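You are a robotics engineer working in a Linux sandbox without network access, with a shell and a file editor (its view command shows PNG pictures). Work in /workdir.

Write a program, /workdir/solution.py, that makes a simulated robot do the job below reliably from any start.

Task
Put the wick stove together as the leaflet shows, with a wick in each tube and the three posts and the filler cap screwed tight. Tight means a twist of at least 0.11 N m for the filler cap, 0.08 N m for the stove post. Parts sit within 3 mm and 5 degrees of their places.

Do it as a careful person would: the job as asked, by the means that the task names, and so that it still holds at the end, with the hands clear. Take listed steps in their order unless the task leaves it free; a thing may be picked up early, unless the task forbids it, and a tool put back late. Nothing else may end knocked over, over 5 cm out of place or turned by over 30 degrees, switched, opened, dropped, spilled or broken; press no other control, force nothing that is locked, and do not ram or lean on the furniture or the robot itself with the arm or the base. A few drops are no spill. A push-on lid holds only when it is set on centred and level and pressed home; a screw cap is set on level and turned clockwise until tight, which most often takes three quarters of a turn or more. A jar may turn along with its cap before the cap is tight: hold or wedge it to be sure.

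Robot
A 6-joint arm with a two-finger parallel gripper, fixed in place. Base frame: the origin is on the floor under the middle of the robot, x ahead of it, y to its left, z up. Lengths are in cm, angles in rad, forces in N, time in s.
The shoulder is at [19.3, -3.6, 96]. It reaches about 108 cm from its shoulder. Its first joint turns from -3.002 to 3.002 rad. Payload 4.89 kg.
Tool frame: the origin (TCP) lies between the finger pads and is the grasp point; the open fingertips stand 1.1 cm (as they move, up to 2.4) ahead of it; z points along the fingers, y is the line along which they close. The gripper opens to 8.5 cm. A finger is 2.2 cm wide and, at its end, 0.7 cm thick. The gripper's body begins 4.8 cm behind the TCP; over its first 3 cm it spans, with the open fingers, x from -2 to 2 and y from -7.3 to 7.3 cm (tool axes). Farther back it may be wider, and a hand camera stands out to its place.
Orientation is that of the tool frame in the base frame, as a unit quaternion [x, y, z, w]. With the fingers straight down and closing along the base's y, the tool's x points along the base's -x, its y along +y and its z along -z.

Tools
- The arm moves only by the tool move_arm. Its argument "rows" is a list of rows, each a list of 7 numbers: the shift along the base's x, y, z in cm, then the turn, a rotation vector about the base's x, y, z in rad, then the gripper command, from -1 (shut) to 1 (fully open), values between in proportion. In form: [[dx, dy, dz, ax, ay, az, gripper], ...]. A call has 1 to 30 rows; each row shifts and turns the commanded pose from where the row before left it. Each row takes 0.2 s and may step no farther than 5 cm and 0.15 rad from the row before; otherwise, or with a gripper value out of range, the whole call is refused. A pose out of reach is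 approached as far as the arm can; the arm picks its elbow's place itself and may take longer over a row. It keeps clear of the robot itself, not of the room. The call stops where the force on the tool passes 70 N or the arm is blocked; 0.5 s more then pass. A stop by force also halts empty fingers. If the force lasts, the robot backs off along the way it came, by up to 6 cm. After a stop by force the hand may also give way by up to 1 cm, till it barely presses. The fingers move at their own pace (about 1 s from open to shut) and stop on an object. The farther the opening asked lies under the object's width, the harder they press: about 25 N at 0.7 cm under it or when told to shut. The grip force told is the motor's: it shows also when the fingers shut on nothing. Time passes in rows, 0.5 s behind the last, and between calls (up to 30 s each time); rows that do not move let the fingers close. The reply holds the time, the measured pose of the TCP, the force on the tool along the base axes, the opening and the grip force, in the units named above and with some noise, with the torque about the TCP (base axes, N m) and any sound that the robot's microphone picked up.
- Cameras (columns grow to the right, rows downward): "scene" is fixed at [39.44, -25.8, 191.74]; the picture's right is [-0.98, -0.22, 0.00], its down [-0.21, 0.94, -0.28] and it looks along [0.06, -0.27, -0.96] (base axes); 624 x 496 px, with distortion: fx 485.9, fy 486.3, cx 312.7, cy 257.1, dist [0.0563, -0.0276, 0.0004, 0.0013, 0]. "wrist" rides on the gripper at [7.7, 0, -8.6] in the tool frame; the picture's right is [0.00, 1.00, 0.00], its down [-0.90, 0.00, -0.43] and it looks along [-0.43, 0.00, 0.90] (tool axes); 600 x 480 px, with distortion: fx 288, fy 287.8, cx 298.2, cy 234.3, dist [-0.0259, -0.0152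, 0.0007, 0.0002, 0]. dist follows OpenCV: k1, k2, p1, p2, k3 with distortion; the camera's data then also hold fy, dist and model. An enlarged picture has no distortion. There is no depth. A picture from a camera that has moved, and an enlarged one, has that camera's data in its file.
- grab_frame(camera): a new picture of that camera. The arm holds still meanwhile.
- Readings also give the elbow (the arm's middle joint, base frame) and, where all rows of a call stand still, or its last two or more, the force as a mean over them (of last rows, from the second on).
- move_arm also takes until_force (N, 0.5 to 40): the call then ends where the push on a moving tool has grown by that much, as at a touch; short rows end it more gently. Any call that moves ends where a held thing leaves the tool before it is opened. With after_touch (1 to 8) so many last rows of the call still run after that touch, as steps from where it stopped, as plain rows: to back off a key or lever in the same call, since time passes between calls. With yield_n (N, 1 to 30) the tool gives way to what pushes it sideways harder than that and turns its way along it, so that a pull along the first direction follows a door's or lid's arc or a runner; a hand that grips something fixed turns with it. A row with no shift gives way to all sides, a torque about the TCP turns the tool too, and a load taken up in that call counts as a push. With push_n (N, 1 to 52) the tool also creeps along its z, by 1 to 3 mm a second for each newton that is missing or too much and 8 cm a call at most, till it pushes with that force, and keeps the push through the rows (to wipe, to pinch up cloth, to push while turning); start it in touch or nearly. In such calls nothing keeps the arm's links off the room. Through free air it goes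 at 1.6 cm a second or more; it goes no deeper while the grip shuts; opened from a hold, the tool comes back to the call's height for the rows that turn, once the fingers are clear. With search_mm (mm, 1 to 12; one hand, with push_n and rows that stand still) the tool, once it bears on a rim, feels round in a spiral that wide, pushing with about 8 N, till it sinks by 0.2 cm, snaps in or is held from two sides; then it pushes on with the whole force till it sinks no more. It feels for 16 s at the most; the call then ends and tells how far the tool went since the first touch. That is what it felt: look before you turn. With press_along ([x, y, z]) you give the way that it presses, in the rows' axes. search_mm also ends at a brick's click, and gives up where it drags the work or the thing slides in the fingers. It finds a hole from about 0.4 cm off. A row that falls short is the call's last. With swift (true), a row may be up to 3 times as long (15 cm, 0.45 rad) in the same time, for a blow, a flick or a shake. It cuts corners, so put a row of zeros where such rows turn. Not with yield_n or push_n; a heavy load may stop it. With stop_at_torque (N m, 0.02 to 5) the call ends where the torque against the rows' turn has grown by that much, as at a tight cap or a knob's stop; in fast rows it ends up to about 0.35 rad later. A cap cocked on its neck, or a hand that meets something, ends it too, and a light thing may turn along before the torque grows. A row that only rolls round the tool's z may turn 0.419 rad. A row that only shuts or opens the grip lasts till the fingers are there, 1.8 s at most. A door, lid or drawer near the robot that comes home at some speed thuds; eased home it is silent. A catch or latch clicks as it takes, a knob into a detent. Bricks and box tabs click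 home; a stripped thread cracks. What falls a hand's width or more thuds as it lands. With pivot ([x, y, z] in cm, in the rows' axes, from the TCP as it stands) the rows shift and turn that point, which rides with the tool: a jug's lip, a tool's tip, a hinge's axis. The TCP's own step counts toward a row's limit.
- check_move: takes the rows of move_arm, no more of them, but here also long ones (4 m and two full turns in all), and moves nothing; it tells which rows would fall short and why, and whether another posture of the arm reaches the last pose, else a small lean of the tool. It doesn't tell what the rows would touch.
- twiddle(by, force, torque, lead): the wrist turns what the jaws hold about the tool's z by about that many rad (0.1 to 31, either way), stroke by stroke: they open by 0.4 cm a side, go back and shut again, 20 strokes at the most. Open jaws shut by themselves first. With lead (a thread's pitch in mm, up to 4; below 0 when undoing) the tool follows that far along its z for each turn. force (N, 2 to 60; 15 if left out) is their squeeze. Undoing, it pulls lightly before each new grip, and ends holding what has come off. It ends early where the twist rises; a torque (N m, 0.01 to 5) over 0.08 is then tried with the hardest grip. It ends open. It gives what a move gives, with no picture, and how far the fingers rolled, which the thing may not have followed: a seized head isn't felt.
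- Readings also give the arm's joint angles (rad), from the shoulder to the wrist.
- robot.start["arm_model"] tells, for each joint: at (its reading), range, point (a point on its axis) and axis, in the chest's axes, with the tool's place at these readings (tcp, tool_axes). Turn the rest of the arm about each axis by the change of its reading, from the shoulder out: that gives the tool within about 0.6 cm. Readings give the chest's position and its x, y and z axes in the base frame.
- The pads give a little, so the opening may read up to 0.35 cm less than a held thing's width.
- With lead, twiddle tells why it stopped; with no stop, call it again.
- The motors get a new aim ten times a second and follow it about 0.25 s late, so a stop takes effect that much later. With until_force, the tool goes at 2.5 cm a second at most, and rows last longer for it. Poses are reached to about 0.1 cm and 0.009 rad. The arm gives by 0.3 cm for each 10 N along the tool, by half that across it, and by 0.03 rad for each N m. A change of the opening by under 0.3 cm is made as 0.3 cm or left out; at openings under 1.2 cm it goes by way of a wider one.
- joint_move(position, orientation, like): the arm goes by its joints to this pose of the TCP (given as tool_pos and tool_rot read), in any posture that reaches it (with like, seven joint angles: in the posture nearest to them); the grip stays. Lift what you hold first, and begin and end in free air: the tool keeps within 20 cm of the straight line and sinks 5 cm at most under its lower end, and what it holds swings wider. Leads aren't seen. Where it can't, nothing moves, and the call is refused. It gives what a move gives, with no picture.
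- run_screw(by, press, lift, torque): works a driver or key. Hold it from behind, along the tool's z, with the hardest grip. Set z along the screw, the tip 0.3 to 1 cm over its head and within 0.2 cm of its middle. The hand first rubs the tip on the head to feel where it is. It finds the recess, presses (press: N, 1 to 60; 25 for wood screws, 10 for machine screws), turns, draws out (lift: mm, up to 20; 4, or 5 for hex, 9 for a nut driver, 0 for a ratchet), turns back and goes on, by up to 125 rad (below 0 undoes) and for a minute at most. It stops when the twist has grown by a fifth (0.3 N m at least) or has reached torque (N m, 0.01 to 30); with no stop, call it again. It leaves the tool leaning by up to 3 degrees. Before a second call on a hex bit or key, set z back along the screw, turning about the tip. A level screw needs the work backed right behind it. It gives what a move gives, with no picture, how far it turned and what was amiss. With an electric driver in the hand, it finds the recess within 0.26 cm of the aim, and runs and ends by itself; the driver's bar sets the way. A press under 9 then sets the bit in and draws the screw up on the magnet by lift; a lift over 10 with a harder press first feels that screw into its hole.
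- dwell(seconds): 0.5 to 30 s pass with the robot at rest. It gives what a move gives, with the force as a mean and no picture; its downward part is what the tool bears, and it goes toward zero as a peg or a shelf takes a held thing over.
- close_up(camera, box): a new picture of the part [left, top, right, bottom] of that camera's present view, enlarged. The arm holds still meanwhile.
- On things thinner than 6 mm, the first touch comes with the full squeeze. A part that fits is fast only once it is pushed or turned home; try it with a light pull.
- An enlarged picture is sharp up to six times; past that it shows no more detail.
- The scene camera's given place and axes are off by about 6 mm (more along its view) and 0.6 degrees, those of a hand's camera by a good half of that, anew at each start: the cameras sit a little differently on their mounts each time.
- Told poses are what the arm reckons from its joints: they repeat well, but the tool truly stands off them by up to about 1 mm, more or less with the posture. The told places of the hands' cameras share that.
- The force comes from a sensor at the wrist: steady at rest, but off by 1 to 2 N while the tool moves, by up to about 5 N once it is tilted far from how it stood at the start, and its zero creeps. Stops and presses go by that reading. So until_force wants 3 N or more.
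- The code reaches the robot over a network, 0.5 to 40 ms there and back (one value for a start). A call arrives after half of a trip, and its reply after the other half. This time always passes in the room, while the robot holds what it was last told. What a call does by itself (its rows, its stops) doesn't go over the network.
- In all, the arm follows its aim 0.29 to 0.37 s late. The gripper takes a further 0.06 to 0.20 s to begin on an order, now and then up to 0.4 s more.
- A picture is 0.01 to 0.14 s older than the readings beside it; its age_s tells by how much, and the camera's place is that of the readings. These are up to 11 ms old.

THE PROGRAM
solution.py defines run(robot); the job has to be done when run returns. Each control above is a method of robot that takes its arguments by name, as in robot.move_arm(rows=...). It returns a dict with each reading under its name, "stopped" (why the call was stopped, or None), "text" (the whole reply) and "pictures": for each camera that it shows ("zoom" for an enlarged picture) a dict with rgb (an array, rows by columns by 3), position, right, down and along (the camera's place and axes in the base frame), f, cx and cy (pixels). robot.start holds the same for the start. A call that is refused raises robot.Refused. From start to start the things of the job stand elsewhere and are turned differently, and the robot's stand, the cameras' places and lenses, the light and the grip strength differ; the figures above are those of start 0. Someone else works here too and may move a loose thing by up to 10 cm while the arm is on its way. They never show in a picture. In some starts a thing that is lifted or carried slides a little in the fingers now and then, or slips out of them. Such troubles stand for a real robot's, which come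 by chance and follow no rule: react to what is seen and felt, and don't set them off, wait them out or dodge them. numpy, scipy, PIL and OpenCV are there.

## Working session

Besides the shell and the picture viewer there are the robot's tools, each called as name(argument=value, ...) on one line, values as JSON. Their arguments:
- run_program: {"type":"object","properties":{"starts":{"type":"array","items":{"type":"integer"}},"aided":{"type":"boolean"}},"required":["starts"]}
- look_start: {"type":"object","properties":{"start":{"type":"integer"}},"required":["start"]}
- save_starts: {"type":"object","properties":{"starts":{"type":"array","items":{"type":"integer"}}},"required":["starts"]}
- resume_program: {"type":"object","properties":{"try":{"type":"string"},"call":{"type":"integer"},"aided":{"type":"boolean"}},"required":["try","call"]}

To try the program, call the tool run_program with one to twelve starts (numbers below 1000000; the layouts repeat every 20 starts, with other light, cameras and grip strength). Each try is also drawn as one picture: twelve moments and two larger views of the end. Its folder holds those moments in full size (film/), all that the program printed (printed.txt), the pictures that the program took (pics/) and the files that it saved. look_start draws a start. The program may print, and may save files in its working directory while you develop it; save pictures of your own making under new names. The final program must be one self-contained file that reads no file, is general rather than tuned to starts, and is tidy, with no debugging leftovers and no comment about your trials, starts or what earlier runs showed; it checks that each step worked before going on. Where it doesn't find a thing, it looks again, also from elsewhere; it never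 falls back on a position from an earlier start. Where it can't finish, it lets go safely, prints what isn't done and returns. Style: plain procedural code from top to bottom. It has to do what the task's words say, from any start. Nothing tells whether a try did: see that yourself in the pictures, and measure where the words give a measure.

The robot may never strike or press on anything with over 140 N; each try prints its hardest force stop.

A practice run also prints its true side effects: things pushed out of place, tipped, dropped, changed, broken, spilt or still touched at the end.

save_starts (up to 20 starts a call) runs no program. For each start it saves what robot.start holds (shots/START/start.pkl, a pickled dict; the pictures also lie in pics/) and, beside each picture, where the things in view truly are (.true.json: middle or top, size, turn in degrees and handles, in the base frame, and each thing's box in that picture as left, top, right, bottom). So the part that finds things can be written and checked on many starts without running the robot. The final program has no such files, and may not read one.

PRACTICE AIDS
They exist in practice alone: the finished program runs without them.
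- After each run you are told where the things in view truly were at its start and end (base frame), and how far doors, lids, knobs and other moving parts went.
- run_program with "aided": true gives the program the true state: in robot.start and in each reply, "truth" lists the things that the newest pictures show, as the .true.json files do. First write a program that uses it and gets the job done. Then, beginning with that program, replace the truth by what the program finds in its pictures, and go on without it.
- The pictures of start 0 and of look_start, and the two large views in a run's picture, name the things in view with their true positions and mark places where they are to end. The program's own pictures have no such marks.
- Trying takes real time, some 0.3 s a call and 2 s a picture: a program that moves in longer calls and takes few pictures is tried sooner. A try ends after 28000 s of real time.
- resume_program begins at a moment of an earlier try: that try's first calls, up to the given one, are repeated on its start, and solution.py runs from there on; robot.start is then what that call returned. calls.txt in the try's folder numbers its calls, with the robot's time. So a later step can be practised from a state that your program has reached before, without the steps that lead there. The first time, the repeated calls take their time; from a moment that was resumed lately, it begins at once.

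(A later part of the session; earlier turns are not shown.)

run_program(starts=[91,92,93,95,96,97,98,99,100,101,102,107])

```text
start 91: the program ran to its end; ended at 1201 s after 588 calls; force stops 0; side effects: none; picture: runs/075_start91/film.png
truly, at the start (base frame, cm): stove tank middle [55.0, -55.2, 77.6], turned -139.0 degrees; burner plate middle [71.4, -42.2, 74.4], turned -130.0 degrees; stiff wick middle [63.9, -26.7, 76.3], turned -134.0 degrees; stiff wick middle [61.4, -29.3, 76.3], turned -134.0 degrees; stiff wick middle [58.8, -31.9, 76.3], turned -134.0 degrees; stiff wick middle [56.3, -34.5, 76.3], turned -134.0 degrees; stiff wick middle [66.6, -29.4, 76.3], turned -134.0 degrees; stiff wick middle [64.1, -32.0, 76.3], turned -134.0 degrees; stiff wick middle [61.6, -34.5, 76.3], turned -134.0 degrees; stiff wick middle [59.0, -37.1, 76.3], turned -134.0 degrees; narrow chimney middle [69.8, -18.5, 76.5], turned 56.0 degrees; middle chimney middle [43.0, -69.5, 77.4], turned 112.0 degrees; green jacket middle [43.3, -91.7, 78.3], turned -38.0 degrees; flame spreader middle [24.8, -82.0, 74.5], turned 33.0 degrees; pan ring middle [86.6, -28.7, 74.2], turned -118.0 degrees; filler cap middle [50.4, -37.2, 73.8], turned 73.0 degrees
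truly, at the end (base frame, cm): stove tank middle [55.0, -55.2, 77.6], turned -138.0 degrees; burner plate middle [55.0, -55.3, 82.4], turned -94.0 degrees; stiff wick middle [58.5, -54.0, 81.8], turned 25.0 degrees; stiff wick middle [58.4, -56.9, 81.8], turned -124.0 degrees; stiff wick middle [51.8, -53.6, 81.8], turned -108.0 degrees; narrow chimney middle [55.0, -55.3, 84.9], turned -52.0 degrees; middle chimney middle [55.0, -55.3, 85.8], turned 139.0 degrees; green jacket middle [55.1, -55.3, 86.7], turned 48.0 degrees; flame spreader middle [54.9, -55.2, 89.1], turned -14.0 degrees; pan ring middle [55.0, -55.3, 94.1], turned -138.0 degrees; filler cap middle [49.7, -49.2, 80.1], turned -1.0 degrees; stove post middle [57.6, -47.4, 86.7], turned 86.0 degrees; stove post middle [60.5, -61.4, 86.7], turned 112.0 degrees; stove post middle [47.0, -56.9, 86.7], turned -15.0 degrees

start 92: the program ran to its end; ended at 1132 s after 572 calls; force stops 0; side effects: none; picture: runs/075_start92/film.png
truly, at the start (base frame, cm): stove tank middle [62.1, -49.8, 77.6], turned -134.0 degrees; burner plate middle [85.2, -40.5, 74.4], turned -126.0 degrees; stiff wick middle [71.5, -24.3, 76.3], turned -118.0 degrees; stiff wick middle [69.8, -27.5, 76.3], turned -118.0 degrees; stiff wick middle [68.1, -30.7, 76.3], turned -118.0 degrees; stiff wick middle [66.4, -33.9, 76.3], turned -118.0 degrees; stiff wick middle [74.8, -26.1, 76.3], turned -118.0 degrees; stiff wick middle [73.1, -29.3, 76.3], turned -118.0 degrees; stiff wick middle [71.4, -32.5, 76.3], turned -118.0 degrees; stiff wick middle [69.7, -35.7, 76.3], turned -118.0 degrees; narrow chimney middle [79.2, -10.2, 76.5], turned 14.0 degrees; middle chimney middle [55.3, -68.7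, 77.4], turned -111.0 degrees; green jacket middle [62.2, -84.7, 78.3], turned -63.0 degrees; flame spreader middle [25.8, -76.4, 74.5], turned 84.0 degrees; pan ring middle [96.6, -22.9, 74.2], turned -119.0 degrees; filler cap middle [21.6, -68.4, 73.8], turned -105.0 degrees
truly, at the end (base frame, cm): stove tank middle [62.0, -49.8, 77.6], turned -134.0 degrees; burner plate middle [62.1, -49.9, 82.4], turned 136.0 degrees; stiff wick middle [60.6, -46.4, 81.8], turned -75.0 degrees; stiff wick middle [63.5, -53.2, 81.8], turned -60.0 degrees; narrow chimney middle [62.0, -49.9, 84.9], turned -104.0 degrees; middle chimney middle [62.0, -49.8, 85.8], turned 145.0 degrees; green jacket middle [62.0, -49.9, 86.7], turned 12.0 degrees; flame spreader middle [61.9, -49.9, 89.1], turned 71.0 degrees; pan ring middle [62.0, -49.8, 94.1], turned -134.0 degrees; filler cap middle [56.3, -44.2, 80.1], turned -85.0 degrees; stove post middle [64.0, -41.8, 86.7], turned 121.0 degrees; stove post middle [67.9, -55.5, 86.7], turned -56.0 degrees; stove post middle [54.1, -52.0, 86.7], turned -28.0 degrees

start 93: the program ran to its end; ended at 1226 s after 581 calls; force stops 0; side effects: none; picture: runs/075_start93/film.png
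truly, at the start (base frame, cm): stove tank middle [51.1, -44.4, 77.6], turned -129.0 degrees; burner plate middle [71.3, -35.4, 74.4], turned -142.0 degrees; stiff wick middle [61.8, -12.8, 76.3], turned -141.0 degrees; stiff wick middle [59.0, -15.1, 76.3], turned -141.0 degrees; stiff wick middle [56.2, -17.4, 76.3], turned -141.0 degrees; stiff wick middle [53.4, -19.7, 76.3], turned -141.0 degrees; stiff wick middle [64.2, -15.7, 76.3], turned -141.0 degrees; stiff wick middle [61.4, -18.0, 76.3], turned -141.0 degrees; stiff wick middle [58.6, -20.3, 76.3], turned -141.0 degrees; stiff wick middle [55.8, -22.6, 76.3], turned -141.0 degrees; narrow chimney middle [72.3, -5.0, 76.5], turned 53.0 degrees; middle chimney middle [35.9, -58.7, 77.4], turned -128.0 degrees; green jacket middle [41.5, -74.6, 78.3], turned 174.0 degrees; flame spreader middle [12.4, -72.5, 74.5], turned 64.0 degrees; pan ring middle [83.3, -18.2, 74.2], turned -134.0 degrees; filler cap middle [30.4, -40.0, 73.8], turned -162.0 degrees
truly, at the end (base frame, cm): stove tank middle [51.1, -44.4, 77.6], turned -129.0 degrees; burner plate middle [51.1, -44.5, 82.4], turned -128.0 degrees; stiff wick middle [49.3, -41.2, 81.8], turned 171.0 degrees; stiff wick middle [52.9, -47.6, 81.8], turned 141.0 degrees; narrow chimney middle [51.2, -44.4, 84.9], turned 29.0 degrees; middle chimney middle [51.1, -44.3, 85.8], turned -106.0 degrees; green jacket middle [51.1, -44.4, 86.7], turned -149.0 degrees; flame spreader middle [51.1, -44.3, 89.1], turned 55.0 degrees; pan ring middle [51.1, -44.3, 94.1], turned -128.0 degrees; filler cap middle [44.9, -39.4, 80.1], turned 171.0 degrees; stove post middle [52.3, -36.3, 86.7], turned -97.0 degrees; stove post middle [57.5, -49.5, 86.7], turned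 177.0 degrees; stove post middle [43.5, -47.4, 86.7], turned -17.0 degrees

start 95: the program ran to its end; ended at 1860 s after 1153 calls; force stops 0; side effects: stove post1 on the floor; picture: runs/075_start95/film.png
truly, at the start (base frame, cm): stove tank middle [51.0, -59.8, 77.6], turned -143.0 degrees; burner plate middle [69.8, -49.7, 74.4], turned -122.0 degrees; stiff wick middle [63.7, -32.3, 76.3], turned -138.0 degrees; stiff wick middle [61.0, -34.7, 76.3], turned -138.0 degrees; stiff wick middle [58.3, -37.1, 76.3], turned -138.0 degrees; stiff wick middle [55.6, -39.4, 76.3], turned -138.0 degrees; stiff wick middle [66.3, -35.1, 76.3], turned -138.0 degrees; stiff wick middle [63.6, -37.5, 76.3], turned -138.0 degrees; stiff wick middle [60.9, -39.9, 76.3], turned -138.0 degrees; stiff wick middle [58.2, -42.3, 76.3], turned -138.0 degrees; narrow chimney middle [70.1, -27.2, 76.5], turned -127.0 degrees; middle chimney middle [43.8, -84.6, 77.4], turned -78.0 degrees; green jacket middle [31.6, -100.5, 78.3], turned -175.0 degrees; flame spreader middle [11.9, -85.1, 74.5], turned 96.0 degrees; pan ring middle [86.1, -37.3, 74.2], turned -119.0 degrees; filler cap middle [43.4, -45.8, 73.8], turned 11.0 degrees
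truly, at the end (base frame, cm): stove tank middle [51.0, -59.8, 77.6], turned -143.0 degrees; burner plate middle [51.0, -59.9, 82.4], turned -53.0 degrees; stiff wick middle [51.9, -63.4, 81.8], turned 172.0 degrees; stiff wick middle [52.8, -56.6, 81.8], turned -173.0 degrees; narrow chimney middle [51.0, -59.8, 84.9], turned 150.0 degrees; middle chimney middle [50.9, -59.8, 85.8], turned -161.0 degrees; green jacket middle [50.9, -59.8, 86.7], turned 86.0 degrees; flame spreader middle [51.0, -59.8, 89.1], turned 89.0 degrees; pan ring middle [86.1, -37.3, 74.2], turned -119.0 degrees; filler cap middle [46.2, -53.3, 80.1], turned 96.0 degrees; stove post middle [29.3, -67.5, 80.9], turned -151.0 degrees; stove post middle [7.6, -44.9, 0.9], turned -149.0 degrees; stove post middle [42.8, -60.7, 86.7], turned -47.0 degrees; post block middle [24.9, -70.0, 74.4], turned -151.0 degrees; grooved post middle [3.0, -92.4, 83.2], turned -135.0 degrees
Stopped: the post could not be picked up. Not fitted: post, post, pan ring.

start 96: the program ran to its end; ended at 1157 s after 567 calls; force stops 0; side effects: none; picture: runs/075_start96/film.png
truly, at the start (base frame, cm): stove tank middle [53.0, -54.3, 77.6], turned -136.0 degrees; burner plate middle [71.3, -43.8, 74.4], turned -148.0 degrees; stiff wick middle [64.7, -28.2, 76.3], turned -136.0 degrees; stiff wick middle [62.2, -30.7, 76.3], turned -136.0 degrees; stiff wick middle [59.6, -33.2, 76.3], turned -136.0 degrees; stiff wick middle [57.0, -35.7, 76.3], turned -136.0 degrees; stiff wick middle [67.4, -30.9, 76.3], turned -136.0 degrees; stiff wick middle [64.8, -33.4, 76.3], turned -136.0 degrees; stiff wick middle [62.2, -35.9, 76.3], turned -136.0 degrees; stiff wick middle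 [59.6, -38.4, 76.3], turned -136.0 degrees; narrow chimney middle [70.0, -15.6, 76.5], turned 20.0 degrees; middle chimney middle [40.8, -66.2, 77.4], turned -131.0 degrees; green jacket middle [38.5, -83.8, 78.3], turned -119.0 degrees; flame spreader middle [19.2, -84.8, 74.5], turned 77.0 degrees; pan ring middle [83.5, -26.6, 74.2], turned -124.0 degrees; filler cap middle [21.3, -59.1, 73.8], turned 71.0 degrees
truly, at the end (base frame, cm): stove tank middle [52.8, -54.3, 77.6], turned -137.0 degrees; burner plate middle [52.9, -54.3, 82.4], turned -137.0 degrees; stiff wick middle [51.6, -50.9, 81.8], turned -107.0 degrees; stiff wick middle [56.2, -55.9, 81.8], turned -123.0 degrees; stiff wick middle [49.5, -52.7, 81.8], turned -107.0 degrees; narrow chimney middle [52.9, -54.3, 84.9], turned -88.0 degrees; middle chimney middle [52.9, -54.3, 85.8], turned -102.0 degrees; green jacket middle [52.9, -54.3, 86.7], turned -30.0 degrees; flame spreader middle [52.8, -54.3, 89.1], turned 64.0 degrees; pan ring middle [52.8, -54.3, 94.1], turned -138.0 degrees; filler cap middle [47.4, -48.4, 80.1], turned -4.0 degrees; stove post middle [55.3, -46.5, 86.7], turned -100.0 degrees; stove post middle [58.4, -60.4, 86.7], turned 96.0 degrees; stove post middle [44.8, -56.1, 86.7], turned 30.0 degrees

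start 97: the program ran to its end; ended at 1198 s after 595 calls; force stops 0; side effects: none; picture: runs/075_start97/film.png
truly, at the start (base frame, cm): stove tank middle [46.1, -57.1, 77.6], turned -132.0 degrees; burner plate middle [68.1, -44.5, 74.4], turned -125.0 degrees; stiff wick middle [60.9, -31.3, 76.3], turned -138.0 degrees; stiff wick middle [58.3, -33.7, 76.3], turned -138.0 degrees; stiff wick middle [55.6, -36.1, 76.3], turned -138.0 degrees; stiff wick middle [52.9, -38.6, 76.3], turned -138.0 degrees; stiff wick middle [63.5, -34.1, 76.3], turned -138.0 degrees; stiff wick middle [60.8, -36.5, 76.3], turned -138.0 degrees; stiff wick middle [58.1, -39.0, 76.3], turned -138.0 degrees; stiff wick middle [55.5, -41.4, 76.3], turned -138.0 degrees; narrow chimney middle [63.2, -20.3, 76.5], turned 160.0 degrees; middle chimney middle [52.6, -79.8, 77.4], turned -89.0 degrees; green jacket middle [30.5, -94.9, 78.3], turned 131.0 degrees; flame spreader middle [16.4, -81.4, 74.5], turned -107.0 degrees; pan ring middle [84.6, -30.8, 74.2], turned -140.0 degrees; filler cap middle [54.4, -28.5, 73.8], turned 81.0 degrees
truly, at the end (base frame, cm): stove tank middle [46.1, -57.0, 77.6], turned -132.0 degrees; burner plate middle [46.1, -56.9, 82.4], turned -87.0 degrees; stiff wick middle [44.5, -53.6, 81.8], turned 124.0 degrees; stiff wick middle [49.5, -55.4, 81.8], turned -101.0 degrees; stiff wick middle [47.7, -60.4, 81.8], turned -175.0 degrees; stiff wick middle [44.9, -60.5, 81.8], turned -56.0 degrees; narrow chimney middle [46.0, -57.0, 84.9], turned 158.0 degrees; middle chimney middle [46.1, -56.8, 85.8], turned 19.0 degrees; green jacket middle [46.1, -56.9, 86.7], turned -149.0 degrees; flame spreader middle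 [46.0, -57.0, 89.1], turned -133.0 degrees; pan ring middle [46.1, -57.1, 94.1], turned -132.0 degrees; filler cap middle [40.1, -51.7, 80.1], turned 60.0 degrees; stove post middle [47.8, -49.0, 86.7], turned 178.0 degrees; stove post middle [52.2, -62.5, 86.7], turned 39.0 degrees; stove post middle [38.3, -59.5, 86.7], turned -37.0 degrees; post block middle [26.4, -70.5, 74.4], turned -147.0 degrees

start 98: the program ran to its end; ended at 1208 s after 606 calls; force stops 0; side effects: none; picture: runs/075_start98/film.png
truly, at the start (base frame, cm): stove tank middle [57.9, -58.6, 77.6], turned -132.0 degrees; burner plate middle [82.8, -52.3, 74.4], turned -137.0 degrees; stiff wick middle [67.9, -30.7, 76.3], turned -126.0 degrees; stiff wick middle [65.8, -33.6, 76.3], turned -126.0 degrees; stiff wick middle [63.7, -36.5, 76.3], turned -126.0 degrees; stiff wick middle [61.6, -39.5, 76.3], turned -126.0 degrees; stiff wick middle [71.0, -32.9, 76.3], turned -126.0 degrees; stiff wick middle [68.9, -35.8, 76.3], turned -126.0 degrees; stiff wick middle [66.8, -38.8, 76.3], turned -126.0 degrees; stiff wick middle [64.7, -41.7, 76.3], turned -126.0 degrees; narrow chimney middle [73.8, -24.8, 76.5], turned 67.0 degrees; middle chimney middle [46.4, -81.2, 77.4], turned -33.0 degrees; green jacket middle [33.4, -95.4, 78.3], turned -169.0 degrees; flame spreader middle [15.7, -84.5, 74.5], turned -157.0 degrees; pan ring middle [92.3, -30.8, 74.2], turned -135.0 degrees; filler cap middle [33.3, -63.0, 73.8], turned 96.0 degrees
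truly, at the end (base frame, cm): stove tank middle [57.7, -58.4, 77.6], turned -132.0 degrees; burner plate middle [57.8, -58.4, 82.4], turned -133.0 degrees; stiff wick middle [56.2, -55.0, 81.8], turned -28.0 degrees; stiff wick middle [59.4, -61.7, 81.8], turned -132.0 degrees; narrow chimney middle [57.8, -58.4, 84.9], turned -21.0 degrees; middle chimney middle [57.7, -58.4, 85.8], turned 58.0 degrees; green jacket middle [57.7, -58.4, 86.7], turned 178.0 degrees; flame spreader middle [57.8, -58.3, 89.1], turned 10.0 degrees; pan ring middle [57.7, -58.3, 94.1], turned -132.0 degrees; filler cap middle [51.8, -53.0, 80.1], turned 70.0 degrees; stove post middle [59.4, -50.3, 86.7], turned -177.0 degrees; stove post middle [63.8, -63.9, 86.7], turned -67.0 degrees; stove post middle [49.9, -60.9, 86.7], turned -10.0 degrees

start 99: the program ran to its end; ended at 1166 s after 566 calls; force stops 0; side effects: none; picture: runs/075_start99/film.png
truly, at the start (base frame, cm): stove tank middle [55.7, -46.5, 77.6], turned -117.0 degrees; burner plate middle [71.7, -30.0, 74.4], turned -130.0 degrees; stiff wick middle [65.2, -13.9, 76.3], turned -140.0 degrees; stiff wick middle [62.4, -16.2, 76.3], turned -140.0 degrees; stiff wick middle [67.6, -16.8, 76.3], turned -140.0 degrees; stiff wick middle [64.8, -19.1, 76.3], turned -140.0 degrees; stiff wick middle [62.0, -21.4, 76.3], turned -140.0 degrees; stiff wick middle [59.3, -23.7, 76.3], turned -140.0 degrees; narrow chimney middle [75.7, -8.2, 76.5], turned -21.0 degrees; middle chimney middle [39.5, -62.5, 77.4], turned -39.0 degrees; green jacket middle [43.0, -80.7, 78.3], turned -136.0 degrees; flame spreader middle [19.4, -65.1, 74.5], turned 119.0 degrees; pan ring middle [88.7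, -20.9, 74.2], turned -115.0 degrees; filler cap middle [28.9, -47.2, 73.8], turned -135.0 degrees; stove post middle [35.9, -50.0, 80.9], turned -134.0 degrees; stove post middle [32.4, -53.5, 80.9], turned -134.0 degrees
truly, at the end (base frame, cm): stove tank middle [55.7, -46.5, 77.6], turned -117.0 degrees; burner plate middle [55.6, -46.5, 82.4], turned -162.0 degrees; stiff wick middle [53.2, -43.7, 81.8], turned -177.0 degrees; stiff wick middle [59.4, -46.8, 81.8], turned -147.0 degrees; stiff wick middle [51.9, -46.2, 81.8], turned 153.0 degrees; narrow chimney middle [55.6, -46.5, 84.9], turned -153.0 degrees; middle chimney middle [55.6, -46.4, 85.8], turned -22.0 degrees; green jacket middle [55.6, -46.5, 86.7], turned -73.0 degrees; flame spreader middle [55.5, -46.6, 89.1], turned 138.0 degrees; pan ring middle [55.7, -46.4, 94.1], turned -117.0 degrees; filler cap middle [48.5, -42.8, 80.1], turned -161.0 degrees; stove post middle [55.2, -38.3, 86.7], turned -61.0 degrees; stove post middle [63.0, -50.2, 86.7], turned 158.0 degrees; stove post middle [48.8, -50.9, 86.7], turned 8.0 degrees

start 100: the program ran to its end; ended at 1648 s after 796 calls; force stops 0; side effects: none; picture: runs/075_start100/film.png
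truly, at the start (base frame, cm): stove tank middle [46.3, -61.0, 77.6], turned -133.0 degrees; burner plate middle [60.8, -46.9, 74.4], turned -138.0 degrees; stiff wick middle [56.3, -29.4, 76.3], turned -142.0 degrees; stiff wick middle [53.4, -31.6, 76.3], turned -142.0 degrees; stiff wick middle [50.6, -33.8, 76.3], turned -142.0 degrees; stiff wick middle [47.7, -36.0, 76.3], turned -142.0 degrees; stiff wick middle [58.6, -32.4, 76.3], turned -142.0 degrees; stiff wick middle [55.8, -34.6, 76.3], turned -142.0 degrees; stiff wick middle [52.9, -36.8, 76.3], turned -142.0 degrees; stiff wick middle [50.1, -39.0, 76.3], turned -142.0 degrees; narrow chimney middle [64.5, -25.6, 76.5], turned -162.0 degrees; middle chimney middle [31.8, -73.2, 77.4], turned -134.0 degrees; green jacket middle [29.6, -96.9, 78.3], turned -94.0 degrees; flame spreader middle [8.0, -85.4, 74.5], turned -5.0 degrees; pan ring middle [78.1, -38.5, 74.2], turned -115.0 degrees; filler cap middle [54.2, -84.0, 73.8], turned -68.0 degrees
truly, at the end (base frame, cm): stove tank middle [46.1, -61.1, 77.6], turned -136.0 degrees; burner plate middle [46.1, -61.2, 82.4], turned -90.0 degrees; stiff wick middle [44.7, -57.7, 81.8], turned 74.0 degrees; stiff wick middle [49.5, -59.7, 81.8], turned 29.0 degrees; stiff wick middle [42.7, -62.5, 81.8], turned 151.0 degrees; stiff wick middle [47.5, -57.7, 81.8], turned 179.0 degrees; stiff wick middle [44.7, -64.5, 81.8], turned -44.0 degrees; stiff wick middle [42.7, -59.7, 81.8], turned 74.0 degrees; narrow chimney middle [46.1, -61.2, 84.9], turned 78.0 degrees; middle chimney middle [46.1, -61.1, 85.8], turned -107.0 degrees; green jacket middle [46.2, -61.1, 86.7], turned -20.0 degrees; flame spreader middle [46.1, -61.2, 89.1], turned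 -6.0 degrees; pan ring middle [78.1, -38.5, 74.2], turned -115.0 degrees; filler cap middle [40.6, -55.3, 80.1], turned -107.0 degrees; stove post middle [21.2, -65.4, 80.9], turned -129.0 degrees; stove post middle [29.8, -95.6, 73.8], turned 66.0 degrees
Stopped: the post is not to be seen. Not fitted: post, post, pan ring.

start 101: the program ran to its end; ended at 1217 s after 586 calls; force stops 0; side effects: none; picture: runs/075_start101/film.png
truly, at the start (base frame, cm): stove tank middle [58.4, -54.0, 77.6], turned -136.0 degrees; burner plate middle [76.8, -42.1, 74.4], turned -136.0 degrees; stiff wick middle [69.4, -26.6, 76.3], turned -132.0 degrees; stiff wick middle [67.0, -29.3, 76.3], turned -132.0 degrees; stiff wick middle [64.6, -32.0, 76.3], turned -132.0 degrees; stiff wick middle [62.1, -34.6, 76.3], turned -132.0 degrees; stiff wick middle [72.2, -29.2, 76.3], turned -132.0 degrees; stiff wick middle [69.8, -31.8, 76.3], turned -132.0 degrees; stiff wick middle [67.4, -34.5, 76.3], turned -132.0 degrees; stiff wick middle [65.0, -37.2, 76.3], turned -132.0 degrees; narrow chimney middle [77.5, -18.1, 76.5], turned 171.0 degrees; middle chimney middle [48.9, -71.6, 77.4], turned -141.0 degrees; green jacket middle [71.0, -81.5, 78.3], turned 85.0 degrees; flame spreader middle [26.6, -76.0, 74.5], turned -77.0 degrees; pan ring middle [93.0, -30.3, 74.2], turned -119.0 degrees; filler cap middle [34.3, -55.9, 73.8], turned 76.0 degrees
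truly, at the end (base frame, cm): stove tank middle [58.3, -54.0, 77.6], turned -137.0 degrees; burner plate middle [58.3, -54.1, 82.4], turned 179.0 degrees; stiff wick middle [57.1, -50.6, 81.8], turned -63.0 degrees; stiff wick middle [61.8, -52.8, 81.8], turned 12.0 degrees; stiff wick middle [59.7, -57.5, 81.8], turned 179.0 degrees; narrow chimney middle [58.3, -54.1, 84.9], turned 78.0 degrees; middle chimney middle [58.3, -54.1, 85.8], turned -36.0 degrees; green jacket middle [58.4, -54.1, 86.7], turned 152.0 degrees; flame spreader middle [58.2, -54.0, 89.1], turned 57.0 degrees; pan ring middle [58.3, -54.0, 94.1], turned -138.0 degrees; filler cap middle [52.9, -48.2, 80.1], turned 106.0 degrees; stove post middle [60.8, -46.2, 86.7], turned 148.0 degrees; stove post middle [63.9, -60.1, 86.7], turned -153.0 degrees; stove post middle [50.3, -55.8, 86.7], turned 37.0 degrees; post block middle [38.7, -63.4, 74.4], turned -140.0 degrees

start 102: the program ran to its end; ended at 1124 s after 560 calls; force stops 0; side effects: none; picture: runs/075_start102/film.png
truly, at the start (base frame, cm): stove tank middle [57.3, -50.7, 77.6], turned -141.0 degrees; burner plate middle [78.7, -43.6, 74.4], turned -142.0 degrees; stiff wick middle [67.2, -20.4, 76.3], turned -133.0 degrees; stiff wick middle [64.7, -23.0, 76.3], turned -133.0 degrees; stiff wick middle [62.3, -25.6, 76.3], turned -133.0 degrees; stiff wick middle [59.8, -28.3, 76.3], turned -133.0 degrees; stiff wick middle [70.0, -23.0, 76.3], turned -133.0 degrees; stiff wick middle [67.5, -25.6, 76.3], turned -133.0 degrees; stiff wick middle [65.0, -28.2, 76.3], turned -133.0 degrees; stiff wick middle [62.6, -30.9, 76.3], turned -133.0 degrees; narrow chimney middle [80.5, -10.7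, 76.5], turned -70.0 degrees; middle chimney middle [47.4, -66.0, 77.4], turned -132.0 degrees; green jacket middle [43.2, -79.6, 78.3], turned 44.0 degrees; flame spreader middle [25.0, -78.7, 74.5], turned -124.0 degrees; pan ring middle [88.7, -27.9, 74.2], turned -115.0 degrees; filler cap middle [36.9, -44.4, 73.8], turned -64.0 degrees
truly, at the end (base frame, cm): stove tank middle [57.3, -50.7, 77.6], turned -141.0 degrees; burner plate middle [57.3, -50.7, 82.4], turned -142.0 degrees; stiff wick middle [60.5, -52.5, 81.8], turned -127.0 degrees; stiff wick middle [54.1, -48.9, 81.8], turned -51.0 degrees; narrow chimney middle [57.3, -50.7, 84.9], turned 178.0 degrees; middle chimney middle [57.3, -50.6, 85.8], turned -139.0 degrees; green jacket middle [57.3, -50.6, 86.7], turned 126.0 degrees; flame spreader middle [57.3, -50.6, 89.1], turned -27.0 degrees; pan ring middle [57.3, -50.5, 94.1], turned -142.0 degrees; filler cap middle [52.3, -44.4, 80.1], turned 9.0 degrees; stove post middle [60.3, -43.0, 86.7], turned 138.0 degrees; stove post middle [62.5, -57.1, 86.7], turned 76.0 degrees; stove post middle [49.2, -51.9, 86.7], turned -36.0 degrees

start 107: the program ran to its end; ended at 1166 s after 582 calls; force stops 0; side effects: none; picture: runs/075_start107/film.png
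truly, at the start (base frame, cm): stove tank middle [59.9, -54.4, 77.6], turned -137.0 degrees; burner plate middle [80.8, -46.0, 74.4], turned -125.0 degrees; stiff wick middle [71.0, -22.9, 76.3], turned -137.0 degrees; stiff wick middle [68.3, -25.3, 76.3], turned -137.0 degrees; stiff wick middle [65.7, -27.8, 76.3], turned -137.0 degrees; stiff wick middle [63.1, -30.2, 76.3], turned -137.0 degrees; stiff wick middle [73.6, -25.7, 76.3], turned -137.0 degrees; stiff wick middle [70.9, -28.1, 76.3], turned -137.0 degrees; stiff wick middle [68.3, -30.6, 76.3], turned -137.0 degrees; stiff wick middle [65.6, -33.0, 76.3], turned -137.0 degrees; narrow chimney middle [79.7, -13.4, 76.5], turned 50.0 degrees; middle chimney middle [49.8, -72.5, 77.4], turned -107.0 degrees; green jacket middle [36.0, -82.8, 78.3], turned -50.0 degrees; flame spreader middle [22.3, -76.3, 74.5], turned 117.0 degrees; pan ring middle [94.6, -28.0, 74.2], turned -28.0 degrees; filler cap middle [70.5, -71.8, 73.8], turned -58.0 degrees
truly, at the end (base frame, cm): stove tank middle [59.7, -54.5, 77.6], turned -140.0 degrees; burner plate middle [59.6, -54.5, 82.4], turned -51.0 degrees; stiff wick middle [62.9, -56.2, 81.8], turned -126.0 degrees; stiff wick middle [56.4, -52.8, 81.8], turned -34.0 degrees; narrow chimney middle [59.5, -54.5, 84.9], turned -60.0 degrees; middle chimney middle [59.5, -54.5, 85.8], turned -173.0 degrees; green jacket middle [59.5, -54.5, 86.7], turned -70.0 degrees; flame spreader middle [59.5, -54.4, 89.1], turned 112.0 degrees; pan ring middle [59.7, -54.5, 94.1], turned -140.0 degrees; filler cap middle [54.5, -48.4, 80.1], turned -93.0 degrees; stove post middle [62.5, -46.8, 86.7], turned -102.0 degrees; stove post middle [65.0, -60.8, 86.7],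 turned -48.0 degrees; stove post middle [51.6, -56.0, 86.7], turned -40.0 degrees
```

```bash
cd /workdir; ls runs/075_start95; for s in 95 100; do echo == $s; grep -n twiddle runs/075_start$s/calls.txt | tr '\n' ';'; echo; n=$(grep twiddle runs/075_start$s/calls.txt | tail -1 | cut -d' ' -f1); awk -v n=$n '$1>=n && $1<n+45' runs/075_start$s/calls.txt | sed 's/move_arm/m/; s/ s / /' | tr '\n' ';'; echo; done
```

```text
calls.txt
film
film.png
pics
printed.txt
solution.py
== 95
63:63 155.1 s twiddle;480:480 852.8 s twiddle;
480 852.8 twiddle;481 854.4 m;482 855.2 m;483 855.2 close_up;484 855.4 close_up;485 857.0 m;486 858.9 m;487 863.2 m;488 863.2 close_up;489 864.1 m;490 866.5 m;491 867.3 m;492 868.2 m;493 869.0 m;494 870.4 m;495 872.8 m;496 872.8 close_up;497 879.5 m;498 883.4 m;499 884.6 m;500 885.4 m;501 885.4 close_up;502 885.5 close_up;503 888.2 m;504 888.2 close_up;505 888.7 close_up;506 889.8 m;507 889.8 close_up;508 889.9 close_up;509 890.9 m;510 893.2 m;511 894.6 m;512 895.8 m;513 896.6 m;514 896.6 close_up;515 896.7 close_up;516 897.8 m;517 899.9 m;518 901.2 m;519 902.5 m;520 903.3 m;521 903.3 close_up;522 903.4 close_up;523 904.4 m;524 906.6 m;
== 100
61:61 169.7 s twiddle;460:460 845.8 s twiddle;
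460 845.8 twiddle;461 847.5 m;462 848.3 m;463 848.3 close_up;464 848.4 close_up;465 850.1 m;466 852.0 m;467 856.3 m;468 856.3 close_up;469 857.2 m;470 859.7 m;471 860.5 m;472 861.3 m;473 862.2 m;474 863.6 m;475 866.1 m;476 866.1 close_up;477 872.9 m;478 875.3 m;479 878.5 m;480 878.5 grab_frame;481 881.2 m;482 881.2 grab_frame;483 886.1 m;484 886.1 grab_frame;485 895.1 m;486 895.1 grab_frame;487 897.1 m;488 897.1 grab_frame;489 899.4 m;490 899.4 grab_frame;491 910.6 m;492 910.6 grab_frame;493 913.1 m;494 913.1 grab_frame;495 916.2 m;496 916.2 grab_frame;497 918.5 m;498 918.5 grab_frame;499 930.3 m;500 930.3 grab_frame;501 933.7 m;502 933.7 grab_frame;503 936.0 m;504 936.8 m;
```

```bash
cd /workdir; ls; ls dev; ls runs 2>/dev/null | tail -30
```

```text
__pycache__
bak
dev
pics
runs
shots
solution.py
start0
view
build.sh
cal14.pkl
cal2.pkl
cal7.pkl
dbg.py
devlib.py
e0.py
e1.py
e10.py
e11.py
e12.py
e13.py
e14.py
e15.py
e2.py
e3.py
e4.py
e5.py
e50.py
e51.py
e52.py
e53.py
e6.py
e60.py
e61.py
e62.py
e63.py
e64.py
e7.py
e70.py
e71.py
e72.py
e73.py
e74.py
e75.py
e8.py
e9.py
ec.py
ed.py
geo.py
ids.py
inj.py
leaf.py
lg.sh
mont.py
mt.py
off.py
p1_arm.py
p2_vision.py
p3_parts.py
p4_find.py
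p5_look.py
p6_hand.py
p7_steps.py
pic.py
posts.py
probe1.py
probe2.py
probe3.py
qs.py
seats.py
slides.py
sm.py
t1.py
t10.py
t11.py
t2.py
t20.py
t21.py
t22.py
t23.py
t24.py
t3.py
t4.py
t5.py
t6.py
t7.py
t8.py
t9.py
tankpose2.pkl
068_start94
069_start80
070_start80
071_start83
072_start83
073_start86
074_start60
074_start61
074_start62
074_start63
074_start65
074_start66
074_start67
074_start68
074_start71
074_start72
074_start75
074_start78
075_start100
075_start101
075_start102
075_start107
075_start91
075_start92
075_start93
075_start95
075_start96
075_start97
075_start98
075_start99
```

```bash
cd /workdir; sed -n '470,700p' runs/075_start95/calls.txt | cut -c1-200 | head -240; cat runs/075_start95/printed.txt
```

```text
470 771.4 s move_arm
471 771.4 s close_up
472 771.5 s close_up
473 772.4 s move_arm
474 775.7 s move_arm
475 777.1 s move_arm
476 777.1 s close_up
477 778.5 s move_arm
478 780.1 s move_arm
479 780.9 s move_arm
480 852.8 s twiddle
481 854.4 s move_arm
482 855.2 s move_arm
483 855.2 s close_up
484 855.4 s close_up
485 857.0 s move_arm
486 858.9 s move_arm
487 863.2 s move_arm
488 863.2 s close_up
489 864.1 s move_arm
490 866.5 s move_arm
491 867.3 s move_arm
492 868.2 s move_arm
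493 869.0 s move_arm
494 870.4 s move_arm
495 872.8 s move_arm
496 872.8 s close_up
497 879.5 s move_arm
498 883.4 s move_arm
499 884.6 s move_arm
500 885.4 s move_arm
501 885.4 s close_up
502 885.5 s close_up
503 888.2 s move_arm
504 888.2 s close_up
505 888.7 s close_up
506 889.8 s move_arm
507 889.8 s close_up
508 889.9 s close_up
509 890.9 s move_arm
510 893.2 s move_arm
511 894.6 s move_arm
512 895.8 s move_arm
513 896.6 s move_arm
514 896.6 s close_up
515 896.7 s close_up
516 897.8 s move_arm
517 899.9 s move_arm
518 901.2 s move_arm
519 902.5 s move_arm
520 903.3 s move_arm
521 903.3 s close_up
522 903.4 s close_up
523 904.4 s move_arm
524 906.6 s move_arm
525 908.0 s move_arm
526 909.2 s move_arm
527 910.0 s move_arm
528 910.0 s close_up
529 910.8 s close_up
530 911.8 s move_arm
531 914.1 s move_arm
532 915.5 s move_arm
533 916.8 s move_arm
534 917.6 s move_arm
535 917.6 s close_up
536 917.7 s close_up
537 918.7 s move_arm
538 921.0 s move_arm
539 922.4 s move_arm
540 923.6 s move_arm
541 924.4 s move_arm
542 924.5 s close_up
543 924.5 s close_up
544 925.8 s move_arm
545 928.0 s move_arm
546 929.3 s move_arm
547 930.5 s move_arm
548 931.3 s move_arm
549 931.3 s close_up
550 931.4 s close_up
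551 932.4 s move_arm
552 934.7 s move_arm
553 936.1 s move_arm
554 937.3 s move_arm
555 938.1 s move_arm
556 938.1 s close_up
557 938.2 s close_up
558 939.3 s move_arm
559 941.6 s move_arm
560 942.9 s move_arm
561 944.1 s move_arm
562 944.9 s move_arm
563 945.0 s close_up
564 945.0 s close_up
565 946.3 s move_arm
566 948.4 s move_arm
567 949.8 s move_arm
568 951.0 s move_arm
569 956.6 s move_arm
570 960.5 s move_arm
571 968.0 s move_arm
572 968.8 s move_arm
573 971.3 s move_arm
574 972.6 s move_arm
575 974.2 s move_arm
576 975.2 s move_arm
577 977.4 s move_arm
578 977.4 s close_up
579 980.3 s move_arm
580 984.6 s move_arm
581 984.6 s close_up
582 985.5 s move_arm
583 987.8 s move_arm
584 988.6 s move_arm
585 989.8 s move_arm
586 991.2 s move_arm
587 992.9 s move_arm
588 994.2 s move_arm
589 995.1 s move_arm
590 999.4 s move_arm
591 999.4 s close_up
592 1000.3 s move_arm
593 1002.8 s move_arm
594 1004.2 s move_arm
595 1005.6 s move_arm
596 1007.2 s move_arm
597 1008.6 s move_arm
598 1009.5 s move_arm
599 1013.7 s move_arm
600 1013.8 s close_up
601 1014.7 s move_arm
602 1017.1 s move_arm
603 1017.9 s move_arm
604 1018.8 s move_arm
605 1019.6 s move_arm
606 1021.0 s move_arm
607 1022.4 s move_arm
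608 1024.0 s move_arm
609 1025.4 s move_arm
610 1026.3 s move_arm
611 1030.6 s move_arm
612 1030.6 s close_up
613 1031.5 s move_arm
614 1033.7 s move_arm
615 1034.5 s move_arm
616 1035.4 s move_arm
617 1036.8 s move_arm
618 1038.2 s move_arm
619 1039.8 s move_arm
620 1041.2 s move_arm
621 1042.1 s move_arm
622 1046.4 s move_arm
623 1046.4 s close_up
624 1047.3 s move_arm
625 1049.5 s move_arm
626 1050.3 s move_arm
627 1051.2 s move_arm
628 1052.6 s move_arm
629 1053.8 s move_arm
630 1055.4 s move_arm
631 1056.7 s move_arm
632 1058.8 s move_arm
633 1058.8 s close_up
634 1062.3 s move_arm
635 1067.5 s move_arm
636 1067.5 s close_up
637 1068.4 s move_arm
638 1070.8 s move_arm
639 1072.3 s move_arm
640 1073.5 s move_arm
641 1075.1 s move_arm
642 1076.5 s move_arm
643 1077.3 s move_arm
644 1081.6 s move_arm
645 1081.7 s close_up
646 1082.6 s move_arm
647 1085.0 s move_arm
648 1086.4 s move_arm
649 1087.8 s move_arm
650 1089.5 s move_arm
651 1090.9 s move_arm
652 1091.7 s move_arm
653 1096.0 s move_arm
654 1096.0 s close_up
655 1096.9 s move_arm
656 1099.1 s move_arm
657 1100.0 s move_arm
658 1100.8 s move_arm
659 1101.6 s move_arm
660 1103.0 s move_arm
661 1104.4 s move_arm
662 1106.1 s move_arm
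663 1107.5 s move_arm
664 1108.3 s move_arm
665 1112.6 s move_arm
666 1112.6 s close_up
667 1113.5 s move_arm
668 1115.9 s move_arm
669 1117.3 s move_arm
670 1118.5 s move_arm
671 1120.1 s move_arm
672 1121.5 s move_arm
673 1122.3 s move_arm
674 1126.6 s move_arm
675 1126.7 s close_up
676 1127.6 s move_arm
677 1129.8 s move_arm
678 1131.2 s move_arm
679 1132.6 s move_arm
680 1134.3 s move_arm
681 1135.5 s move_arm
682 1138.4 s move_arm
683 1138.4 s close_up
684 1141.9 s move_arm
685 1146.2 s move_arm
686 1146.2 s close_up
687 1147.1 s move_arm
688 1149.3 s move_arm
689 1150.2 s move_arm
690 1151.4 s move_arm
691 1153.2 s move_arm
692 1154.8 s move_arm
693 1157.1 s move_arm
694 1157.9 s move_arm
695 1162.2 s move_arm
696 1162.2 s close_up
697 1163.1 s move_arm
698 1165.3 s move_arm
699 1166.2 s move_arm
700 1167.0 s move_arm
Stopped: the post could not be picked up. Not fitted: post, post, pan ring.
```

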